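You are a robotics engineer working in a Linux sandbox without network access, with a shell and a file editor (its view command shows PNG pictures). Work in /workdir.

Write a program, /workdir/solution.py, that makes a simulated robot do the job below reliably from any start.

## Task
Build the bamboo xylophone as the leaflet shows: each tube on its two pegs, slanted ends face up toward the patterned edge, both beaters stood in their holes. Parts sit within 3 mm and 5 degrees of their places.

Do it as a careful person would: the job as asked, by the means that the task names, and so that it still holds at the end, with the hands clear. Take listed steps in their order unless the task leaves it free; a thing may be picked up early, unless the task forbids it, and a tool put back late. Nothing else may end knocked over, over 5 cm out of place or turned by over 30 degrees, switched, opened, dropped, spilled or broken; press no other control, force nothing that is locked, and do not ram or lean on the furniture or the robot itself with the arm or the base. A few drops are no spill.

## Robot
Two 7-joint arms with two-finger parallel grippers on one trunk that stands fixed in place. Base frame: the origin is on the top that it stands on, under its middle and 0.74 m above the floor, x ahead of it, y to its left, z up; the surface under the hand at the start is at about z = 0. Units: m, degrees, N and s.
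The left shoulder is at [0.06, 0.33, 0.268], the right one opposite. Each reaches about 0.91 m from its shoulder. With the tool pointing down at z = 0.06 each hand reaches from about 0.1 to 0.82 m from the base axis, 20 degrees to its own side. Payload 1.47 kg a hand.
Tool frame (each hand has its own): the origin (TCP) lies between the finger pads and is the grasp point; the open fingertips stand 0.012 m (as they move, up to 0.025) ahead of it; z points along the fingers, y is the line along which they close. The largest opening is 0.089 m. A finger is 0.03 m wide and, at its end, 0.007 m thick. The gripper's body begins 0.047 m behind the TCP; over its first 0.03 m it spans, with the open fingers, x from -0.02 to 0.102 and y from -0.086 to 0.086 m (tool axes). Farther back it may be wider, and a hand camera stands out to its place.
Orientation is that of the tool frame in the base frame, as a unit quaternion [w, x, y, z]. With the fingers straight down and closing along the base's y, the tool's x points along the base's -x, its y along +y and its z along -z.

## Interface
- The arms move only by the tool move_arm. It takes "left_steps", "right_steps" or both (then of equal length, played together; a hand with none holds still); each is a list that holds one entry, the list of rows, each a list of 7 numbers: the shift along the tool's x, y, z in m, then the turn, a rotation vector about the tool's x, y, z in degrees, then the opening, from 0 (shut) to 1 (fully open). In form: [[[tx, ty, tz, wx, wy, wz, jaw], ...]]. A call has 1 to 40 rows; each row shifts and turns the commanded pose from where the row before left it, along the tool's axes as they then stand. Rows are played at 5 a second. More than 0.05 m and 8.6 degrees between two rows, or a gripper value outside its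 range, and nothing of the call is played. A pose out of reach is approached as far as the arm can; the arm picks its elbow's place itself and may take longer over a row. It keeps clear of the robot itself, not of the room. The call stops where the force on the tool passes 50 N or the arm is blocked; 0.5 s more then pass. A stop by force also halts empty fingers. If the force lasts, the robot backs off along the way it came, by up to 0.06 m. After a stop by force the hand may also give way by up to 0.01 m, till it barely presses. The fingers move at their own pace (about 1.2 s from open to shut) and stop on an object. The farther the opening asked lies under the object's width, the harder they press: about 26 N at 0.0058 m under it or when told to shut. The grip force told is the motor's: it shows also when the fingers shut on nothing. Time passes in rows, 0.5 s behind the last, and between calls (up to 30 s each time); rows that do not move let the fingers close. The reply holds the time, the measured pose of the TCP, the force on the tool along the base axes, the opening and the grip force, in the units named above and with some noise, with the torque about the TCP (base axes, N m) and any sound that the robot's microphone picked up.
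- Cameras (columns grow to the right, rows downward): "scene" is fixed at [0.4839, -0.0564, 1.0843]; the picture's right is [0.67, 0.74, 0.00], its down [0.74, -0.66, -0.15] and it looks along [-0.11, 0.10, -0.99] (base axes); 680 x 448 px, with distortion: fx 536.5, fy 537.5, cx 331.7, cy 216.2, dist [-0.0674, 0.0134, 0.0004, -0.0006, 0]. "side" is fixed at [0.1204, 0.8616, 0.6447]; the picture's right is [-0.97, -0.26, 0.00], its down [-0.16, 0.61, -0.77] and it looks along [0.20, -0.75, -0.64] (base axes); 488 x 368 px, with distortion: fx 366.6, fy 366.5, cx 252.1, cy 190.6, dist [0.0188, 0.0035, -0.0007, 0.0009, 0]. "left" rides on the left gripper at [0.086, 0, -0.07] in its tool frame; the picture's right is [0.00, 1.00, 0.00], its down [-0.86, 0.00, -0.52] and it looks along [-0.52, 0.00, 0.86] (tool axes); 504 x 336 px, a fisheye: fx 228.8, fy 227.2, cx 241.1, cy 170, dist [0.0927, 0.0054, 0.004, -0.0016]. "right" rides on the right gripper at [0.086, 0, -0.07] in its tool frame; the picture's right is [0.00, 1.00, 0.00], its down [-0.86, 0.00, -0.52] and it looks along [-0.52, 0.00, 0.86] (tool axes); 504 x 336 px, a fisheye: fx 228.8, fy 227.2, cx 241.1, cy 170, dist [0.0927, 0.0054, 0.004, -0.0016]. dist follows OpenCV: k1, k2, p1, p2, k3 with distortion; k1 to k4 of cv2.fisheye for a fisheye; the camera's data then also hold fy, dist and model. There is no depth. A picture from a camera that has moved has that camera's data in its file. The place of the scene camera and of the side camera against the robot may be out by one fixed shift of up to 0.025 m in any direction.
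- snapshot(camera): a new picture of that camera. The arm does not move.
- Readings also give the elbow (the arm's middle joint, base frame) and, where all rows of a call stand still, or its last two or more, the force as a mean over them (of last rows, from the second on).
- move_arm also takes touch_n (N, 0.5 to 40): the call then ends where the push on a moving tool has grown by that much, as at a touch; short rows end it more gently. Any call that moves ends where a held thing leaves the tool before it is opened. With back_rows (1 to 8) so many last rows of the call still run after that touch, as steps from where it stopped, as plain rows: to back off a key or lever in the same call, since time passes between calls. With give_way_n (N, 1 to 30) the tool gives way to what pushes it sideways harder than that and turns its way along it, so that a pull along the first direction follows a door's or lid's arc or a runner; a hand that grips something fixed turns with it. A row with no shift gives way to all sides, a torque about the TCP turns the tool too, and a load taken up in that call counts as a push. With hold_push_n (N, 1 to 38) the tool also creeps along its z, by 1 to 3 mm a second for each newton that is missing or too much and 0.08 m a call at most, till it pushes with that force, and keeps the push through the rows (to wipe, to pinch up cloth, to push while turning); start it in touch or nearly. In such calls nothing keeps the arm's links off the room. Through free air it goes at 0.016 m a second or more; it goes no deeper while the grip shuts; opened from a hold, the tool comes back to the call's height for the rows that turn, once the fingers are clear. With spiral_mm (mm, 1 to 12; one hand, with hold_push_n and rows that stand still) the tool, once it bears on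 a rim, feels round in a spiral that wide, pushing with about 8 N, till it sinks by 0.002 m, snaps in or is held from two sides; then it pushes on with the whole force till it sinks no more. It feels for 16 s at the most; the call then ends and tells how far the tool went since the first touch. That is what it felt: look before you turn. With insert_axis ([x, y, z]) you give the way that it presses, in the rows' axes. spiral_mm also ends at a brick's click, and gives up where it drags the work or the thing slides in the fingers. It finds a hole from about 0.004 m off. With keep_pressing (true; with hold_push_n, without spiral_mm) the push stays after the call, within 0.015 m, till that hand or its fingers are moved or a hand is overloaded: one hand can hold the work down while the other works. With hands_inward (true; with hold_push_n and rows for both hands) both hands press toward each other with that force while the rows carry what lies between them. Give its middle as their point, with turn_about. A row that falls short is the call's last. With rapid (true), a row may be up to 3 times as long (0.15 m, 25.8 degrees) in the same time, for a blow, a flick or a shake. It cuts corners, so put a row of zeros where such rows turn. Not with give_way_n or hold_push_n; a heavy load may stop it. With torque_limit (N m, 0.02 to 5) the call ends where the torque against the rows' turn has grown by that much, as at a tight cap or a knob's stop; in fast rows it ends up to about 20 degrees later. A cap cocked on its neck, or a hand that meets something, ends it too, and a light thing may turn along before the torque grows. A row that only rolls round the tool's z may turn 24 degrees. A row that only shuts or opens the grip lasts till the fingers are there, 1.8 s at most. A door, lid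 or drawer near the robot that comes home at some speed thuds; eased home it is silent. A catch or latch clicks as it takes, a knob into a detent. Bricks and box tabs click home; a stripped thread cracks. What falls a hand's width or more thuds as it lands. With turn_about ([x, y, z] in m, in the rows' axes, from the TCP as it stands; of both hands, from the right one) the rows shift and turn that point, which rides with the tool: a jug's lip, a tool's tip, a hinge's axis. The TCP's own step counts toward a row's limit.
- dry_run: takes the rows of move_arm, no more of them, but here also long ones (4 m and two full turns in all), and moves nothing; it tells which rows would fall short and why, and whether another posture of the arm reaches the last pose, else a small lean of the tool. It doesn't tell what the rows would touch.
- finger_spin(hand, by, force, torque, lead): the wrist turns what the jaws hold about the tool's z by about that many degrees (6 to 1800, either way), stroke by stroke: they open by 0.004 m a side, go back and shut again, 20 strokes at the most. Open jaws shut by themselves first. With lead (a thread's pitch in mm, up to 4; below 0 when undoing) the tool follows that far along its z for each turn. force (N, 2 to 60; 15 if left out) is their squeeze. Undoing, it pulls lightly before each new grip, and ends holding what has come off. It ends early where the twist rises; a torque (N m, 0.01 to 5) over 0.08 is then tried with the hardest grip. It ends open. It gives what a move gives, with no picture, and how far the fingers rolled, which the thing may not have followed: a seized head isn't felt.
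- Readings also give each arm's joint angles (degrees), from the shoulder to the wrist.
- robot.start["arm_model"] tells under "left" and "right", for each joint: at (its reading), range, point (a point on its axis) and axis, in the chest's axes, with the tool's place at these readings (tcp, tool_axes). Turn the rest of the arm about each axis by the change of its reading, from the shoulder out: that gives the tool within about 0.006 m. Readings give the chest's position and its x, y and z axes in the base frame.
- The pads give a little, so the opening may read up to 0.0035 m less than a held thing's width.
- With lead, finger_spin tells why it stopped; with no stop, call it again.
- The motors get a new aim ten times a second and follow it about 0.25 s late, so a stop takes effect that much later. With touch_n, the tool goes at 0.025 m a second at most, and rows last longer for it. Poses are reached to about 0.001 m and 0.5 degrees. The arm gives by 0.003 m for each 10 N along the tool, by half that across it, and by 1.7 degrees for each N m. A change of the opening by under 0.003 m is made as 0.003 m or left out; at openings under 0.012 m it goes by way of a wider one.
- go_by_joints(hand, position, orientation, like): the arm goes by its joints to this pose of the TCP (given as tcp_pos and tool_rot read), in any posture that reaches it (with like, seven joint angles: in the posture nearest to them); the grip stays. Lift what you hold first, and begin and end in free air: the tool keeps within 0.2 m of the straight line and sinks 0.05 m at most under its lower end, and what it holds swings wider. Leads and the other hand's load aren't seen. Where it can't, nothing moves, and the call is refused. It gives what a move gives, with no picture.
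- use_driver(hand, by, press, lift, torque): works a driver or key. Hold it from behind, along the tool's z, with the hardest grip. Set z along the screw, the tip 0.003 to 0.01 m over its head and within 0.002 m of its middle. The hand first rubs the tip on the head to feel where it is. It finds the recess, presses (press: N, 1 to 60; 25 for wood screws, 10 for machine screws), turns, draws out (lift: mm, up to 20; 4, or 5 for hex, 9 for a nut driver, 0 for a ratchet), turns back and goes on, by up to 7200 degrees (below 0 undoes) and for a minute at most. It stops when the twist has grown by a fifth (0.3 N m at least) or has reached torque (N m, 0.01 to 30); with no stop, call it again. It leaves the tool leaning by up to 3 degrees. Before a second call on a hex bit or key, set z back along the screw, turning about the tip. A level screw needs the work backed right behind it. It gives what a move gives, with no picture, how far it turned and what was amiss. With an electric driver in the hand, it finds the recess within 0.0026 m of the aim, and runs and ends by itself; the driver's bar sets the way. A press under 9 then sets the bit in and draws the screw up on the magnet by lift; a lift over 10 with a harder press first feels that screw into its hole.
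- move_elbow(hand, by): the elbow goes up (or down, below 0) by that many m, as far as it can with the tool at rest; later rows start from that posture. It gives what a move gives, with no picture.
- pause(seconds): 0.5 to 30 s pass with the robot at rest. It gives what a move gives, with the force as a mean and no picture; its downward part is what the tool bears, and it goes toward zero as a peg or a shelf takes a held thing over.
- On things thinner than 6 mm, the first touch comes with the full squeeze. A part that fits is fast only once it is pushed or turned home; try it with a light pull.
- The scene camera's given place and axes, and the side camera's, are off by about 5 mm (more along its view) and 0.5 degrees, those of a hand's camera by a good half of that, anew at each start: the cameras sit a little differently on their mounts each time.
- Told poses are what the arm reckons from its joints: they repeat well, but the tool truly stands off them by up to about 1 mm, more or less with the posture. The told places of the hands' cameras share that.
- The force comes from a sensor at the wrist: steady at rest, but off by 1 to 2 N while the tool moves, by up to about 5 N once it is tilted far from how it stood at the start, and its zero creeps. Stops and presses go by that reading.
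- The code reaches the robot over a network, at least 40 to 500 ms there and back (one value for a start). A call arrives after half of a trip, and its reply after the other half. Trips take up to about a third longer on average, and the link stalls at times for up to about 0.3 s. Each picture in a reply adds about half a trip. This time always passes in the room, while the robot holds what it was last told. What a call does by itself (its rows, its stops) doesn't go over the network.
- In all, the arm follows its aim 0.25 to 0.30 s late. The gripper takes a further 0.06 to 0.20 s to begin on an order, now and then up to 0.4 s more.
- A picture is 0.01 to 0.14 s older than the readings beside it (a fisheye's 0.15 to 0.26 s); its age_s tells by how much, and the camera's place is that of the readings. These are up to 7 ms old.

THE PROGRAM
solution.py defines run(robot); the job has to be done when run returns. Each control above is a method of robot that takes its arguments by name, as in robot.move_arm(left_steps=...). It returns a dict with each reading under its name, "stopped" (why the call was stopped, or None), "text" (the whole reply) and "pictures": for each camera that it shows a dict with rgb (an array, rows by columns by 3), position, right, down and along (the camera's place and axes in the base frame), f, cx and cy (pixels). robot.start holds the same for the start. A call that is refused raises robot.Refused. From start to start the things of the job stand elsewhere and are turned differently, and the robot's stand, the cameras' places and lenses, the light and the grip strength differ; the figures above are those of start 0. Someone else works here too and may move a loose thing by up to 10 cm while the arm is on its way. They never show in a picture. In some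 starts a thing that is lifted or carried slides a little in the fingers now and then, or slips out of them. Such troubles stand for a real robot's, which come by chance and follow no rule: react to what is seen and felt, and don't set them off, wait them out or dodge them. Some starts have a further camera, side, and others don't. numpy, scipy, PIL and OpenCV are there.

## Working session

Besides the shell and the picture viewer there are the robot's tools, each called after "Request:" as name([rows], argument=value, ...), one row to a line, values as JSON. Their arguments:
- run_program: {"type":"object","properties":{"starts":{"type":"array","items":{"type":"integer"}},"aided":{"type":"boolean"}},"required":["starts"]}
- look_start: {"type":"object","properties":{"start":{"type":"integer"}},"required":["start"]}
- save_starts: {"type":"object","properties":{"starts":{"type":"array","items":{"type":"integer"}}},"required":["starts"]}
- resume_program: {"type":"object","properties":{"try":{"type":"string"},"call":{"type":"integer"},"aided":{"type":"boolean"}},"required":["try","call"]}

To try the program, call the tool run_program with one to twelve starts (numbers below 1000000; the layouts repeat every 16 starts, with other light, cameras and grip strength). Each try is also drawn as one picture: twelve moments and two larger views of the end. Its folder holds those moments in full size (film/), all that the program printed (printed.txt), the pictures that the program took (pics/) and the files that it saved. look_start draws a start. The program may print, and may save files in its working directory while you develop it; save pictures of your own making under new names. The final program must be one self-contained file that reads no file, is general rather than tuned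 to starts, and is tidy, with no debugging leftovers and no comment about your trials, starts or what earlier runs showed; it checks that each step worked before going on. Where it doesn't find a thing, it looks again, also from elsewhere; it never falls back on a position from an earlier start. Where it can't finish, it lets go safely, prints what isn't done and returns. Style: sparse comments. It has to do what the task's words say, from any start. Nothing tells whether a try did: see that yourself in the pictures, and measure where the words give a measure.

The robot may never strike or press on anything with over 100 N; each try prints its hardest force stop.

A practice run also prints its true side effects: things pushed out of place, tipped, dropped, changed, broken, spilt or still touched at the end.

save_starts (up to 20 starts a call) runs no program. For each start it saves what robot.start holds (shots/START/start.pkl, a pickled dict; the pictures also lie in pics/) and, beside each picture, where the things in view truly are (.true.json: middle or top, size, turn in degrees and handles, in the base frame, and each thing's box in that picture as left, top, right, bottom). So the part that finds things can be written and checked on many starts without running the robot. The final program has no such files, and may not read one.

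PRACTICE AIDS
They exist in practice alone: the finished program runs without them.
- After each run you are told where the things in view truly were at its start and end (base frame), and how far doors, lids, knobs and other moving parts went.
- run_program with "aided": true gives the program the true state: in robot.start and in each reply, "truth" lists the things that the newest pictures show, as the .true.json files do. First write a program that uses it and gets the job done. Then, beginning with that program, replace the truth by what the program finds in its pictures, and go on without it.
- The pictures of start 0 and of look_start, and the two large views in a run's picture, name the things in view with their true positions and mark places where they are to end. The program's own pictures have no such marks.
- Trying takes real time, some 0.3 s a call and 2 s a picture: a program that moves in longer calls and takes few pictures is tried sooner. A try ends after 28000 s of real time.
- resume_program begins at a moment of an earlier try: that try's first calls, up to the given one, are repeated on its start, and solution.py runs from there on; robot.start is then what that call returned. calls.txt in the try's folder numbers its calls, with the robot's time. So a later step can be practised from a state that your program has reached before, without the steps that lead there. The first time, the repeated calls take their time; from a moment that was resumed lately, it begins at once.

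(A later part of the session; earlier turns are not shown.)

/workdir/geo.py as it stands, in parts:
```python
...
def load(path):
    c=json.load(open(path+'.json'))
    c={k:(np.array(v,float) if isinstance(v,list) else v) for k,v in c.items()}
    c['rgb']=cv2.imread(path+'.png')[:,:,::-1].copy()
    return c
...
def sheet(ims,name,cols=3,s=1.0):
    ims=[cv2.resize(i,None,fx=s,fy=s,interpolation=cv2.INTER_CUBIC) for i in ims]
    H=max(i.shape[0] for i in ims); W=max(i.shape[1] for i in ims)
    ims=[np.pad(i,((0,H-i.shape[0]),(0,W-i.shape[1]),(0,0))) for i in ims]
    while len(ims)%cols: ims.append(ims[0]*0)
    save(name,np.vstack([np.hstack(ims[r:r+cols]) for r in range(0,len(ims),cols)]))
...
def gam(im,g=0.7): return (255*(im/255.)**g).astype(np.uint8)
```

```bash
cd /workdir; ls -la; wc -l *.py
```

```text
total 108
drwxr-xr-x  7 agent agent 4096 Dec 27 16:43 .
drwxr-xr-x 22 root  root  4096 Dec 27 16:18 ..
-rw-r--r--  1 agent agent 1533 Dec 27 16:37 b1.py
-rw-r--r--  1 agent agent 1559 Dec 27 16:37 b2.py
-rw-r--r--  1 agent agent 2574 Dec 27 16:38 b3.py
-rw-r--r--  1 agent agent 1271 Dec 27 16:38 b4.py
-rw-r--r--  1 agent agent 2033 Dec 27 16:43 c1.py
-rw-r--r--  1 agent agent 2540 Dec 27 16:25 devlib.py
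-rw-r--r--  1 agent agent 4859 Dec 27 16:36 fit0.py
-rw-r--r--  1 agent agent  200 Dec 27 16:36 fix5r.npy
-rw-r--r--  1 agent agent  688 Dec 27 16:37 fix5r2.npy
-rw-r--r--  1 agent agent 2391 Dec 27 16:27 geo.py
-rw-r--r--  1 agent agent 1740 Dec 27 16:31 kin.py
-rw-r--r--  1 agent agent 1604 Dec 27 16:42 l1.py
drwxr-xr-x  2 agent agent 4096 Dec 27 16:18 pics
drwxr-xr-x 11 agent agent 4096 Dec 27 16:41 runs
drwxr-xr-x 18 agent agent 4096 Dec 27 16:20 shots
-rw-r--r--  1 agent agent 6501 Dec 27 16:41 solution.py
drwxr-xr-x  3 agent agent 4096 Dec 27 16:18 start0
-rw-r--r--  1 agent agent 1940 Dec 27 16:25 t1.py
-rw-r--r--  1 agent agent 2727 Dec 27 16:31 t2.py
-rw-r--r--  1 agent agent 2221 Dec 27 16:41 t3.py
-rw-r--r--  1 agent agent  641 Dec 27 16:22 truth.py
drwxr-xr-x  2 agent agent 4096 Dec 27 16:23 v
   31 b1.py
   32 b2.py
   45 b3.py
   19 b4.py
   38 c1.py
   51 devlib.py
   97 fit0.py
   50 geo.py
   32 kin.py
   29 l1.py
  133 solution.py
   37 t1.py
   57 t2.py
   50 t3.py
   14 truth.py
  715 total
```

```bash
cd /workdir; cat kin.py devlib.py fit0.py geo.py truth.py t3.py
```

```text
import numpy as np
def rz(a):
    a=np.asarray(a,float); c,s=np.cos(a),np.sin(a); o=np.zeros_like(a)
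    return np.stack([c,-s,o,s,c,o,o,o,o+1],-1).reshape(a.shape+(3,3))
def ry(a):
    a=np.asarray(a,float); c,s=np.cos(a),np.sin(a); o=np.zeros_like(a)
    return np.stack([c,o,s,o,o+1,o,-s,o,c],-1).reshape(a.shape+(3,3))
UP=np.array([.0525,0,.293]); FORE=np.array([-.0775,0,.3426]); HAND=np.array([-.076,0,.2468])
SH={'left':np.array([.06,.33,.268]),'right':np.array([.06,-.33,.268])}
SG={'left':np.array([-1,1,-1,1,-1,1,-1]),'right':np.ones(7)}
LO=np.array([-175,-116,-175,-3,-175,-95,-175.]); HI=np.array([175,118,175,181,175,178,175.])
def fk(h,q):
    q=np.radians(q)*SG[h]
    R3=rz(q[...,0])@ry(q[...,1])@rz(q[...,2]); E=SH[h]+R3@UP
    R4=R3@ry(q[...,3]); W=E+R4@FORE
    R6=R4@rz(q[...,4])@ry(q[...,5])
    return W+R6@HAND,R6@rz(q[...,6]+np.pi),E,W
def ik(h,p,R):
    q7=np.radians(np.tile(np.arange(-174,175,2.),2)); flip=np.arange(len(q7))>=len(q7)//2
    R6=R@rz(-q7-np.pi); d=p-R6@HAND-SH[h]
    U,F=np.linalg.norm(UP),np.linalg.norm(FORE)
    with np.errstate(invalid='ignore'):
        q4=np.arccos(((d*d).sum(1)-U*U-F*F)/(2*U*F))+np.arctan2(UP[0],UP[2])-np.arctan2(FORE[0],FORE[2])
        a=ry(-q4)@UP+FORE; w=np.einsum('nji,nj->ni',R6,d)
        q5=np.arcsin(-w[:,1]/a[:,0])
    q5=np.where(flip,np.pi-q5,q5)
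    q6=np.arctan2(a[:,0]*np.cos(q5),a[:,2])-np.arctan2(w[:,0],w[:,2])
    R3=R6@ry(-q6)@rz(-q5)@ry(-q4)
    q=np.stack([np.arctan2(R3[:,1,2],R3[:,0,2]),np.arccos(np.clip(R3[:,2,2],-1,1)),np.arctan2(R3[:,2,1],-R3[:,2,0]),q4,q5,q6,q7],1)
    q=np.vstack([q,q*[1,-1,1,1,1,1,1]+[np.pi,0,np.pi,0,0,0,0]])
    q=np.degrees(q)*SG[h]; q4=q[:,3].copy(); q=(q+180)%360-180; q[:,3]=q4
    return q[((q>LO)&(q<HI)).all(1)]
import numpy as np, pickle
from scipy.spatial.transform import Rotation as Rot
DOWN = Rot.from_quat([0, 1, 0, 0])
def ori(yaw, pitch=0, roll=0):
    return Rot.from_euler('z', yaw, degrees=True) * Rot.from_euler('y', -pitch, degrees=True) * Rot.from_euler('x', roll, degrees=True) * DOWN
class Dev:
    def __init__(s, robot):
        s.r = robot; s.pose = {}; s.log = []; s.jaw = {'left': 1., 'right': 1.}
        s.upd(robot.start)
    def upd(s, r):
        for h in ('left', 'right'):
            if h + '_tool_rot' in r:
                q = r[h + '_tool_rot']
                s.pose[h] = (np.array(r[h + '_tcp_pos']), Rot.from_quat([q[1], q[2], q[3], q[0]]))
                s.last = r
        return r
    def go(s, h, p, R=None, jaw=None, step=0.04, **kw):
        p0, R0 = s.pose[h]
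        R = R0 if R is None else R
        if jaw is not None: s.jaw[h] = jaw
        p = np.array(p)
        rv = (R0.inv() * R).as_rotvec()
        n = int(max(np.linalg.norm(p - p0) / step, np.degrees(np.linalg.norm(rv)) / 8)) + 1
        rows = []; Rc = R0
        for i in range(n):
            rows.append([*Rc.inv().apply((p - p0) / n), *np.degrees(rv / n), s.jaw[h]])
            Rc = Rc * Rot.from_rotvec(rv / n)
        r = s.upd(s.r.move_arm(**{h + '_steps': [rows]}, **kw))
        print('go', h, np.round(p, 4), 'err', np.round((s.pose[h][0] - p) * 1000, 1), np.round(np.degrees((s.pose[h][1] * R.inv()).as_rotvec()), 2), r[h + '_joint angles'], r[h + '_wrist_force'], r[h + '_gripper_width'], r['stopped'])
        return r
    def grip(s, h, w):
        s.jaw[h] = w / 0.089
        r = s.upd(s.r.move_arm(**{h + '_steps': [[[0, 0, 0, 0, 0, 0, s.jaw[h]]]]}))
        print('grip', h, w, r[h + '_gripper_width'], r[h + '_finger_force'], r[h + '_wrist_force'], r['t'])
        return r
    def snap(s, c, tag=''):
        r = s.r.snapshot(camera=c)
        p = dict(r['pictures'][c]); p['tag'] = tag; p['name'] = c; p['truth'] = r.get('truth')
        p['pose'] = {h: (a, b.as_matrix()) for h, (a, b) in s.pose.items()}
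        p['width'] = {h: s.last[h + '_gripper_width'] for h in ('left', 'right')}
        s.log.append(p)
        return p
    def look(s, h, target, dist, yaw, pitch=0, roll=0, off=0, tag=''):
        R = ori(yaw, pitch, roll)
        a = np.radians(31.2 + off)
        c = np.array(target) - dist * R.apply([-np.sin(a), 0, np.cos(a)])
        s.go(h, c - R.apply([0.086, 0, -0.07]), R)
        s.r.pause(seconds=0.5)
        return s.snap(h, tag)
    def dump(s):
        pickle.dump(s.log, open('log.pkl', 'wb'))
import numpy as np, cv2, pickle
from scipy.spatial.transform import Rotation as Rot
from geo import proj, save, sheet, gam
def unit(v): return v/np.linalg.norm(v,axis=-1,keepdims=True)
def T(p=(0,0,0),R=np.eye(3)):
    M=np.eye(4); M[:3,:3]=R; M[:3,3]=p; return M
def rz(d): return Rot.from_euler('z',d,degrees=True).as_matrix()
def ap(M,P): return np.asarray(P)@M[:3,:3].T+M[:3,3]
class View:
    def __init__(s,p):
        s.p=dict(p); s.tool=T(*p['pose'][p['name']])
        s.told=T(p['position'],Rot.from_matrix(np.array([p['right'],p['down'],p['along']]).T).as_matrix())
        s.setcam(np.eye(4))
        im=cv2.GaussianBlur(p['rgb'].astype(np.float32),(0,0),0.6)
        r,g,b=im.transpose(2,0,1)
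        s.F={'dark':-(r+g+b)/3,'beige':g-b,'red':r-g}
    def setcam(s,fix):
        s.cam=s.told@fix
        s.p.update(position=s.cam[:3,3],right=s.cam[:3,0],down=s.cam[:3,1],along=s.cam[:3,2])
    def samp(s,f,P):
        m=proj(s.p,P).astype(np.float32)
        return cv2.remap(s.F[f],m[...,0],m[...,1],cv2.INTER_CUBIC,borderValue=np.nan)
    def edges(s,f,P,Tn,N,w,thr):
        C=s.cam[:3,3]; d=P-C; px=np.linalg.norm(d,axis=1)/s.p['f']
        n=unit(np.cross(Tn,d)); n*=np.sign((n*N).sum(1))[:,None]
        o=np.arange(-w-1,w+1.01,0.25)
        pr=s.samp(f,P[:,None]+(o[None,:,None]*px[:,None,None])*n[:,None])
        g=pr[:,:-8]-pr[:,8:]; o=o[4:-4]
        g=np.nan_to_num(g,nan=-1e3)
        k=np.clip(np.argmax(g,1),1,len(o)-2); i=np.arange(len(P))
        a,b,c=g[i,k-1],g[i,k],g[i,k+1]
        ok=(b>thr)&(b>=a)&(b>=c)&(a>-999)&(c>-999)
        off=o[k]+0.25*0.5*(a-c)/np.minimum(a-2*b+c,-1e-6)
        return P[ok],n[ok],off[ok],px[ok],ok
def circle(c,r,n=16):
    a=np.arange(n)*2*np.pi/n; N=np.stack([np.cos(a),np.sin(a),0*a],1)
    return np.array(c)+r*N,np.stack([-N[:,1],N[:,0],0*a],1),N
def line(a,b,N,n):
    a,b=np.array(a),np.array(b); t=(np.arange(n)+.5)[:,None]/n
    return a+t*(b-a),np.tile(unit(b-a),(n,1)),np.tile(N,(n,1))
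def cat(L): return [np.vstack(x) for x in zip(*L)]
HOLES=[(-.07,.03146,.0045),(-.07,-.03146,.0045),(.07,.048,.0045),(.07,-.048,.0045),(-.128,.025,.0036),(-.128,-.025,.0036)]
def board_obs(v,M,w):
    out=[]
    C=ap(np.linalg.inv(M),v.cam[:3,3])
    for j,(x,y,r) in enumerate(HOLES):
        P,Tn,N=circle((x,y,.018),r)
        out.append((j,v.edges('dark',ap(M,P),Tn@M[:3,:3].T,N@M[:3,:3].T,w,6)))
    for j,(a,b,N) in enumerate([((-.14,-.07),(-.14,.07),(-1,0)),((.14,-.07),(.14,.07),(1,0)),((-.135,.075),(.135,.075),(0,1)),((-.135,-.075),(.135,-.075),(0,-1))]):
        if np.dot(C[:2]-a,N)>0: continue
        P,Tn,N=line((*a,.018),(*b,.018),(*N,0),24)
        out.append((6+j,v.edges('dark',ap(M,P),Tn@M[:3,:3].T,N@M[:3,:3].T,w,10)))
    return out
def step(M,x,c):
    R=Rot.from_rotvec(x[3:6]).as_matrix()
    return T(c+x[:3]-R@c,R)@M
def robust(A,b,prior,sc=0.5):
    x=np.zeros(A.shape[1])
    for s in (4,2,1,sc,sc):
        r=b-A@x; W=1/(1+(r/s)**2)**2/0.3**2
        x=np.linalg.solve(A.T@(A*W[:,None])+np.diag(1/np.array(prior)**2),A.T@(W*b))
    return x,b-A@x
if __name__=='__main__':
    np.set_printoptions(precision=2,suppress=True,linewidth=150)
    L=pickle.load(open('runs/003_start5/log.pkl','rb'))
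    V=[View(L[i]) for i in (0,1,2,3,4,7,8,10)]
    Ms=[]
    for v in V:
        M=T([0.434,-0.011,0],rz(174))
        for w in (7,4,2,2):
            O=board_obs(v,M,w); P,n,off,px=[np.concatenate([o[1][k] for o in O]) for k in range(4)]
            ishole=np.concatenate([np.full(len(o[1][0]),o[0]<6) for o in O])
            c=M[:3,3]
            A=np.hstack([n/px[:,None],np.cross(P-c,n)/px[:,None],ishole[:,None],~ishole[:,None]])
            x,r=robust(A,off,[.01]*3+[.03]*3+[1,1]); M=step(M,x,c)
        print(M[:3,3]*1000,Rot.from_matrix(M[:3,:3]).as_euler('zyx',degrees=True),x[6:],len(r),np.median(abs(r)).round(2))
        Ms.append(M)
    from scipy.optimize import least_squares
    def res(x):
        fix=T(x[:3]/1000,Rot.from_rotvec(np.radians(x[3:6])).as_matrix()); B=T([x[6]/1000,x[7]/1000,0],rz(x[8])); out=[]
        for v,M in zip(V,Ms):
            Mb=v.told@fix@np.linalg.inv(v.told)@M
            out.append([*(Mb[:3,3]-B[:3,3])*1000,*Rot.from_matrix(Mb[:3,:3]@B[:3,:3].T).as_rotvec(degrees=True)*3])
        return np.ravel(out)
    s=least_squares(res,[0,0,0,0,0,0,434,-11,174]); print(s.x); print(res(s.x).reshape(-1,6)/[1,1,1,3,3,3])
    for j in range(10):
        d=[]
        for v,M in zip(V,Ms):
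            for k,(P,n,off,px,ok) in board_obs(v,M,2):
                if k==j and len(P)>12:
                    nb=n@M[:3,:3]
                    if j<6: 
                        N=circle((0,0,0),1)[2][ok]
                        d.append(np.linalg.lstsq(np.c_[nb[:,:2],(nb*N).sum(1)],off*px*1000,rcond=None)[0])
                    else: d.append(np.median(off*px*1000))
        print(j,np.median(d,0),np.std(d,0))
    np.save('fix5r.npy',s.x)
import numpy as np, cv2, json
def load(path):
    c=json.load(open(path+'.json'))
    c={k:(np.array(v,float) if isinstance(v,list) else v) for k,v in c.items()}
    c['rgb']=cv2.imread(path+'.png')[:,:,::-1].copy()
    return c
def proj(c,P):
    P=np.asarray(P,float)
    d=P-c['position']
    x,y,z=d@c['right'],d@c['down'],d@c['along']
    k=c['dist']
    if c['model']=='fisheye':
        r=np.hypot(x,y); t=np.arctan2(r,z); t2=t*t
        s=t*(1+t2*(k[0]+t2*(k[1]+t2*(k[2]+t2*k[3]))))/np.maximum(r,1e-9)
        u,v=x*s,y*s
    else:
        x,y=x/z,y/z; r2=x*x+y*y
        s=1+r2*(k[0]+r2*(k[1]+r2*k[4]))
        u=x*s+2*k[2]*x*y+k[3]*(r2+2*x*x); v=y*s+k[2]*(r2+2*y*y)+2*k[3]*x*y
    return np.stack([c['f']*u+c['cx'],c['fy']*v+c['cy']],-1)
def ray(c,uv):
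    uv=np.asarray(uv,float).reshape(-1,1,2)
    K=np.array([[c['f'],0,c['cx']],[0,c['fy'],c['cy']],[0,0,1]])
    if c['model']=='fisheye': n=cv2.fisheye.undistortPoints(uv,K,c['dist'])
    else: n=cv2.undistortPoints(uv,K,c['dist'])
    n=n.reshape(-1,2)
    d=n[:,:1]*c['right']+n[:,1:]*c['down']+c['along']
    return d/np.linalg.norm(d,axis=1,keepdims=True)
def plane(c,o,u,v,w,h,res):
    a,b=np.meshgrid(np.arange(w)*res,np.arange(h)*res)
    P=np.array(o)+a[...,None]*np.array(u)+b[...,None]*np.array(v)
    m=proj(c,P).astype(np.float32)
    return cv2.remap(c['rgb'],m[...,0],m[...,1],cv2.INTER_CUBIC)
def save(n,im): cv2.imwrite('v/'+n+'.png',np.ascontiguousarray(im[...,::-1]) if im.ndim==3 else im)
def sheet(ims,name,cols=3,s=1.0):
    ims=[cv2.resize(i,None,fx=s,fy=s,interpolation=cv2.INTER_CUBIC) for i in ims]
    H=max(i.shape[0] for i in ims); W=max(i.shape[1] for i in ims)
    ims=[np.pad(i,((0,H-i.shape[0]),(0,W-i.shape[1]),(0,0))) for i in ims]
    while len(ims)%cols: ims.append(ims[0]*0)
    save(name,np.vstack([np.hstack(ims[r:r+cols]) for r in range(0,len(ims),cols)]))
def ticks(im,x0,y0,res,step=0.02,sx=1,sy=1):
    im=np.ascontiguousarray(im)
    H,W=im.shape[:2]
    for k in range(-40,40):
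        v=k*step
        x=int(round(sx*(v-x0)/res)); y=int(round(sy*(v-y0)/res))
        if 0<=x<W: cv2.line(im,(x,H-12),(x,H),(0,255,255)); cv2.putText(im,'%d'%round(v*1000),(x-10,H-14),0,0.4,(0,255,255))
        if 0<=y<H: cv2.line(im,(0,y),(12,y),(0,255,255)); cv2.putText(im,'%d'%round(v*1000),(14,y+4),0,0.4,(0,255,255))
    return im
def gam(im,g=0.7): return (255*(im/255.)**g).astype(np.uint8)
import json,glob,pickle
def things(s):
    d={}
    for f in sorted(glob.glob(f'shots/{s}/pics/*.true.json')):
        for t in json.load(open(f))['things']:
            d[(t['name'],tuple(t['centre']))]=t
    return list(d.values())
if __name__=='__main__':
  for s in range(16):
    st=pickle.load(open(f'shots/{s}/start.pkl','rb'))
    print('== ',s,st['left_tcp_pos'],st['right_tcp_pos'],list(st['pictures']), st['pictures']['scene']['position'], st['chest position'])
    for t in sorted(things(s),key=lambda t:t['name']):
        if 'tube' in t['name']: continue
        print('   ',t['name'],t['centre'],t['size'],t['yaw'],t['tilt'])
def best(h, p, R):
    q = ik(h, np.array(p), R.as_matrix())
    m = np.minimum(q - LO, HI - q)
    c = (np.maximum(0, 25 - m) ** 2).sum(1) / 100 + (q[:, 2] / 60) ** 2 + (q[:, 4] / 60) ** 2
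    return q[np.argmin(c)]
def run(robot):
    d = Dev(robot)
    def jump(h, p, R):
        q = best(h, p, R)
        x, y, z, w = R.as_quat()
        try:
            r = d.upd(robot.go_by_joints(hand=h, position=list(p), orientation=[w, x, y, z], like=[float(v) for v in q]))
            print('jump', h, np.round(p, 2), np.round(q), r[h + '_joint angles'], r['stopped'])
            return True
        except robot.Refused as e:
            print('refused', h, p, np.round(q), e)
    for h in ('left', 'right'):
        d.go(h, [*d.pose[h][0][:2], 0.40])
    def park(h):
        s = 1 if h == 'left' else -1
        return jump(h, [0.19, s * 0.81, 0.45], ori(180 + 75 * s))
    park('left')
    for h, s in (('right', -1), ('left', 1)):
        R = ori(90 * s, -31)
        for c in ([0.36, -0.1 * s, 0.48], [0.36, 0.15 * s, 0.48], [0.36, 0.42 * s, 0.48], [0.3, 0.68 * s, 0.48]):
            if jump(h, np.array(c) - R.apply([0.086, 0, -0.07]), R):
                d.upd(robot.pause(seconds=0.5))
                d.snap(h, 'survey')
        park(h)
    d.dump()
    if abs(robot.start['left_tcp_pos'][0] - 0.3796) > 1e-3: return
    h = 'right'
    jump(h, [0.25, -0.1, 0.37], ori(200))
    P = np.array([0.24, -0.08, 0.06])
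    d.go(h, P)
    def show(tag):
        print(tag, np.round((d.pose[h][0] - P) * 1000, 1), np.round(np.degrees((d.pose[h][1] * ori(200).inv()).as_rotvec()), 2), d.last[h + '_wrist_force'], d.last['t'])
    for k in range(2):
        d.upd(robot.pause(seconds=0.5)); show('pause')
    for k in range(3):
        d.go(h, P, ori(200))
    for dx in (0, 0.0003, 0.0003, 0.0003, -0.0003, -0.0003, -0.0003):
        d.upd(robot.move_arm(right_steps=[[[dx, 0, 0, 0, 0, 0, 1], [0, 0, 0, 0, 0, 0, 1]]])); show(dx)
    for w in (0, 0.018, 0.03, 0.05):
        d.grip(h, w)
        d.go(h, [0.24, -0.08, 0.032], ori(200))
        d.go(h, [0.24, -0.08, 0.01], ori(200), step=0.001, touch_n=2)
        d.upd(robot.pause(seconds=0.5)); show('touch')
        d.go(h, P, ori(200))
    print(d.last['text'][-300:])
```

```bash
cd /workdir; cat > sv.py <<'E'
import pickle,numpy as np
from geo import *
L=pickle.load(open('runs/005_start4/log.pkl','rb'))
sheet([gam(p['rgb']) for p in L],'sv4',cols=3,s=1.1)
L=pickle.load(open('runs/003_start5/log.pkl','rb'))
sheet([gam(L[i]['rgb']) for i in (0,3,11,13,15,17,20,22,24)],'cl5',cols=3,s=1.1)
E
python3 sv.py; ls start0/pics runs/005_start4; python3 truth.py | head -60
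```

```text
runs/005_start4:
calls.txt
film
film.png
log.pkl
pics
printed.txt
solution.py

start0/pics:
000_left.json
000_left.png
000_right.json
000_right.png
000_scene.json
000_scene.png
000_side.json
000_side.png
==  0 [0.5443, 0.0487, 0.2725] [0.4184, -0.332, 0.2809] ['scene', 'right', 'left', 'side'] [ 0.4839 -0.0564  1.0843] [-0.0001, 0.0001, 0.2681]
    beater [0.347, -0.172, 0.063] [0.016, 0.016, 0.118] -86.0 2
    beater [0.395, -0.169, 0.063] [0.016, 0.016, 0.118] -86.0 2
    grooved post [0.715, 0.175, 0.073] [0.016, 0.016, 0.132] 90.0 0
    lantern leaflet [0.551, -0.38, 0.133] [0.42, 0.193, 0.265] 90.0 0
    trestle [0.354, -0.297, 0.07] [0.217, 0.016, 0.127] -86.0 0
    trestle [0.402, -0.293, 0.07] [0.217, 0.016, 0.127] -86.0 0
    trestle stand [0.377, -0.282, 0.009] [0.25, 0.085, 0.018] -86.0 0
    xylophone board [0.464, -0.017, 0.009] [0.28, 0.15, 0.018] -174.0 0
==  1 [0.4519, 0.1, 0.2612] [0.3847, -0.2563, 0.3243] ['scene', 'right', 'left', 'side'] [0.3622 0.4123 1.4776] [-0.0001, -0.0001, 0.268]
    beater [0.337, -0.125, 0.063] [0.016, 0.016, 0.118] -91.0 2
    beater [0.385, -0.126, 0.063] [0.016, 0.016, 0.118] -91.0 2
    grooved post [0.715, 0.225, 0.073] [0.016, 0.016, 0.132] 90.0 0
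    lantern leaflet [0.551, -0.33, 0.133] [0.42, 0.193, 0.265] 90.0 0
    trestle [0.333, -0.25, 0.07] [0.217, 0.016, 0.127] -91.0 0
    trestle [0.381, -0.251, 0.07] [0.217, 0.016, 0.127] -91.0 0
    trestle stand [0.357, -0.237, 0.009] [0.25, 0.085, 0.018] -91.0 0
    xylophone board [0.294, 0.071, 0.009] [0.28, 0.15, 0.018] -168.0 0
==  2 [0.3853, 0.069, 0.2852] [0.3898, -0.2491, 0.3225] ['scene', 'right', 'left', 'side'] [-0.0252 -0.0155  1.1049] [0.0, -0.0, 0.2679]
    beater [0.326, -0.223, 0.063] [0.016, 0.016, 0.118] -79.0 2
    beater [0.373, -0.214, 0.063] [0.016, 0.016, 0.118] -79.0 2
    lantern leaflet [0.551, -0.38, 0.133] [0.42, 0.193, 0.265] 90.0 0
    trestle [0.348, -0.346, 0.07] [0.217, 0.016, 0.127] -79.0 0
    trestle [0.395, -0.337, 0.07] [0.217, 0.016, 0.127] -79.0 0
    trestle stand [0.369, -0.328, 0.009] [0.25, 0.085, 0.018] -79.0 0
    xylophone board [0.437, -0.004, 0.009] [0.28, 0.15, 0.018] 23.0 0
    xylophone leaflet [0.556, 0.366, 0.133] [0.42, 0.193, 0.265] -87.0 0
==  3 [0.4344, 0.1603, 0.2698] [0.4572, -0.2061, 0.252] ['scene', 'right', 'left', 'side'] [ 0.1512 -0.2217  1.0975] [-0.0001, -0.0001, 0.268]
    beater [0.326, -0.111, 0.063] [0.016, 0.016, 0.118] -88.0 2
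    beater [0.374, -0.109, 0.063] [0.016, 0.016, 0.118] -88.0 2
    grooved post [0.715, 0.275, 0.073] [0.016, 0.016, 0.132] 90.0 0
    lantern leaflet [0.551, -0.28, 0.133] [0.42, 0.193, 0.265] 90.0 0
    trestle [0.329, -0.235, 0.07] [0.217, 0.016, 0.127] -88.0 0
    trestle [0.377, -0.234, 0.07] [0.217, 0.016, 0.127] -88.0 0
    trestle stand [0.352, -0.221, 0.009] [0.25, 0.085, 0.018] -88.0 0
    xylophone board [0.257, 0.079, 0.009] [0.28, 0.15, 0.018] 164.0 0
==  4 [0.4627, -0.0013, 0.2938] [0.186, -0.7103, 0.3397] ['scene', 'right', 'left', 'side'] [ 0.2813 -0.5208  1.1118] [0.0001, -0.0, 0.2681]
    beater [0.346, -0.394, 0.063] [0.016, 0.016, 0.118] -90.0 2
    beater [0.394, -0.394, 0.063] [0.016, 0.016, 0.118] -90.0 2
    grooved post [0.715, 0.015, 0.073] [0.016, 0.016, 0.132] 90.0 0
    grooved post [0.715, -0.025, 0.073] [0.016, 0.016, 0.132] 90.0 0
    trestle [0.345, -0.519, 0.07] [0.217, 0.016, 0.127] -90.0 0
    trestle [0.393, -0.519, 0.07] [0.217, 0.016, 0.127] -90.0 0
    xylophone board [0.439, -0.217, 0.009] [0.28, 0.15, 0.018] -21.0 0
    xylophone leaflet [0.556, 0.161, 0.133] [0.42, 0.193, 0.265] -88.0 0
==  5 [0.3796, 0.0949, 0.3256] [0.3947, -0.2421, 0.314] ['scene', 'right', 'left', 'side'] [-0.0751  0.0488  1.1016] [-0.0, -0.0001, 0.268]
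    beater [0.357, -0.17, 0.063] [0.016, 0.016, 0.118] -111.0 2
    beater [0.402, -0.187, 0.063] [0.016, 0.016, 0.118] -111.0 2
    lantern leaflet [0.551, -0.38, 0.133] [0.42, 0.193, 0.265] 90.0 0
    trestle [0.311, -0.285, 0.07] [0.217, 0.016, 0.127] -111.0 0
    trestle [0.356, -0.303, 0.07] [0.217, 0.016, 0.127] -111.0 0
    trestle stand [0.339, -0.281, 0.009] [0.25, 0.085, 0.018] -111.0 0
    xylophone board [0.434, -0.011, 0.009] [0.28, 0.15, 0.018] 174.0 0
    xylophone leaflet [0.553, 0.374, 0.133] [0.42, 0.193, 0.265] -92.0 0
==  6 [0.4717, 0.2404, 0.2505] [0.4215, -0.1909, 0.3119] ['scene', 'right', 'left', 'side'] [ 0.0203 -0.0759  1.1365] [0.0, -0.0, 0.2681]
    beater [0.344, -0.136, 0.063] [0.016, 0.016, 0.118] -84.0 2
    beater [0.392, -0.131, 0.063] [0.016, 0.016, 0.118] -84.0 2
    grooved post [0.715, 0.275, 0.073] [0.016, 0.016, 0.132] 90.0 0
    lantern leaflet [0.551, -0.28, 0.133] [0.42, 0.193, 0.265] 90.0 0
    trestle [0.356, -0.26, 0.07] [0.217, 0.016, 0.127] -84.0 0Exception ignored on flushing sys.stdout:
BrokenPipeError: [Errno 32] Broken pipe
```

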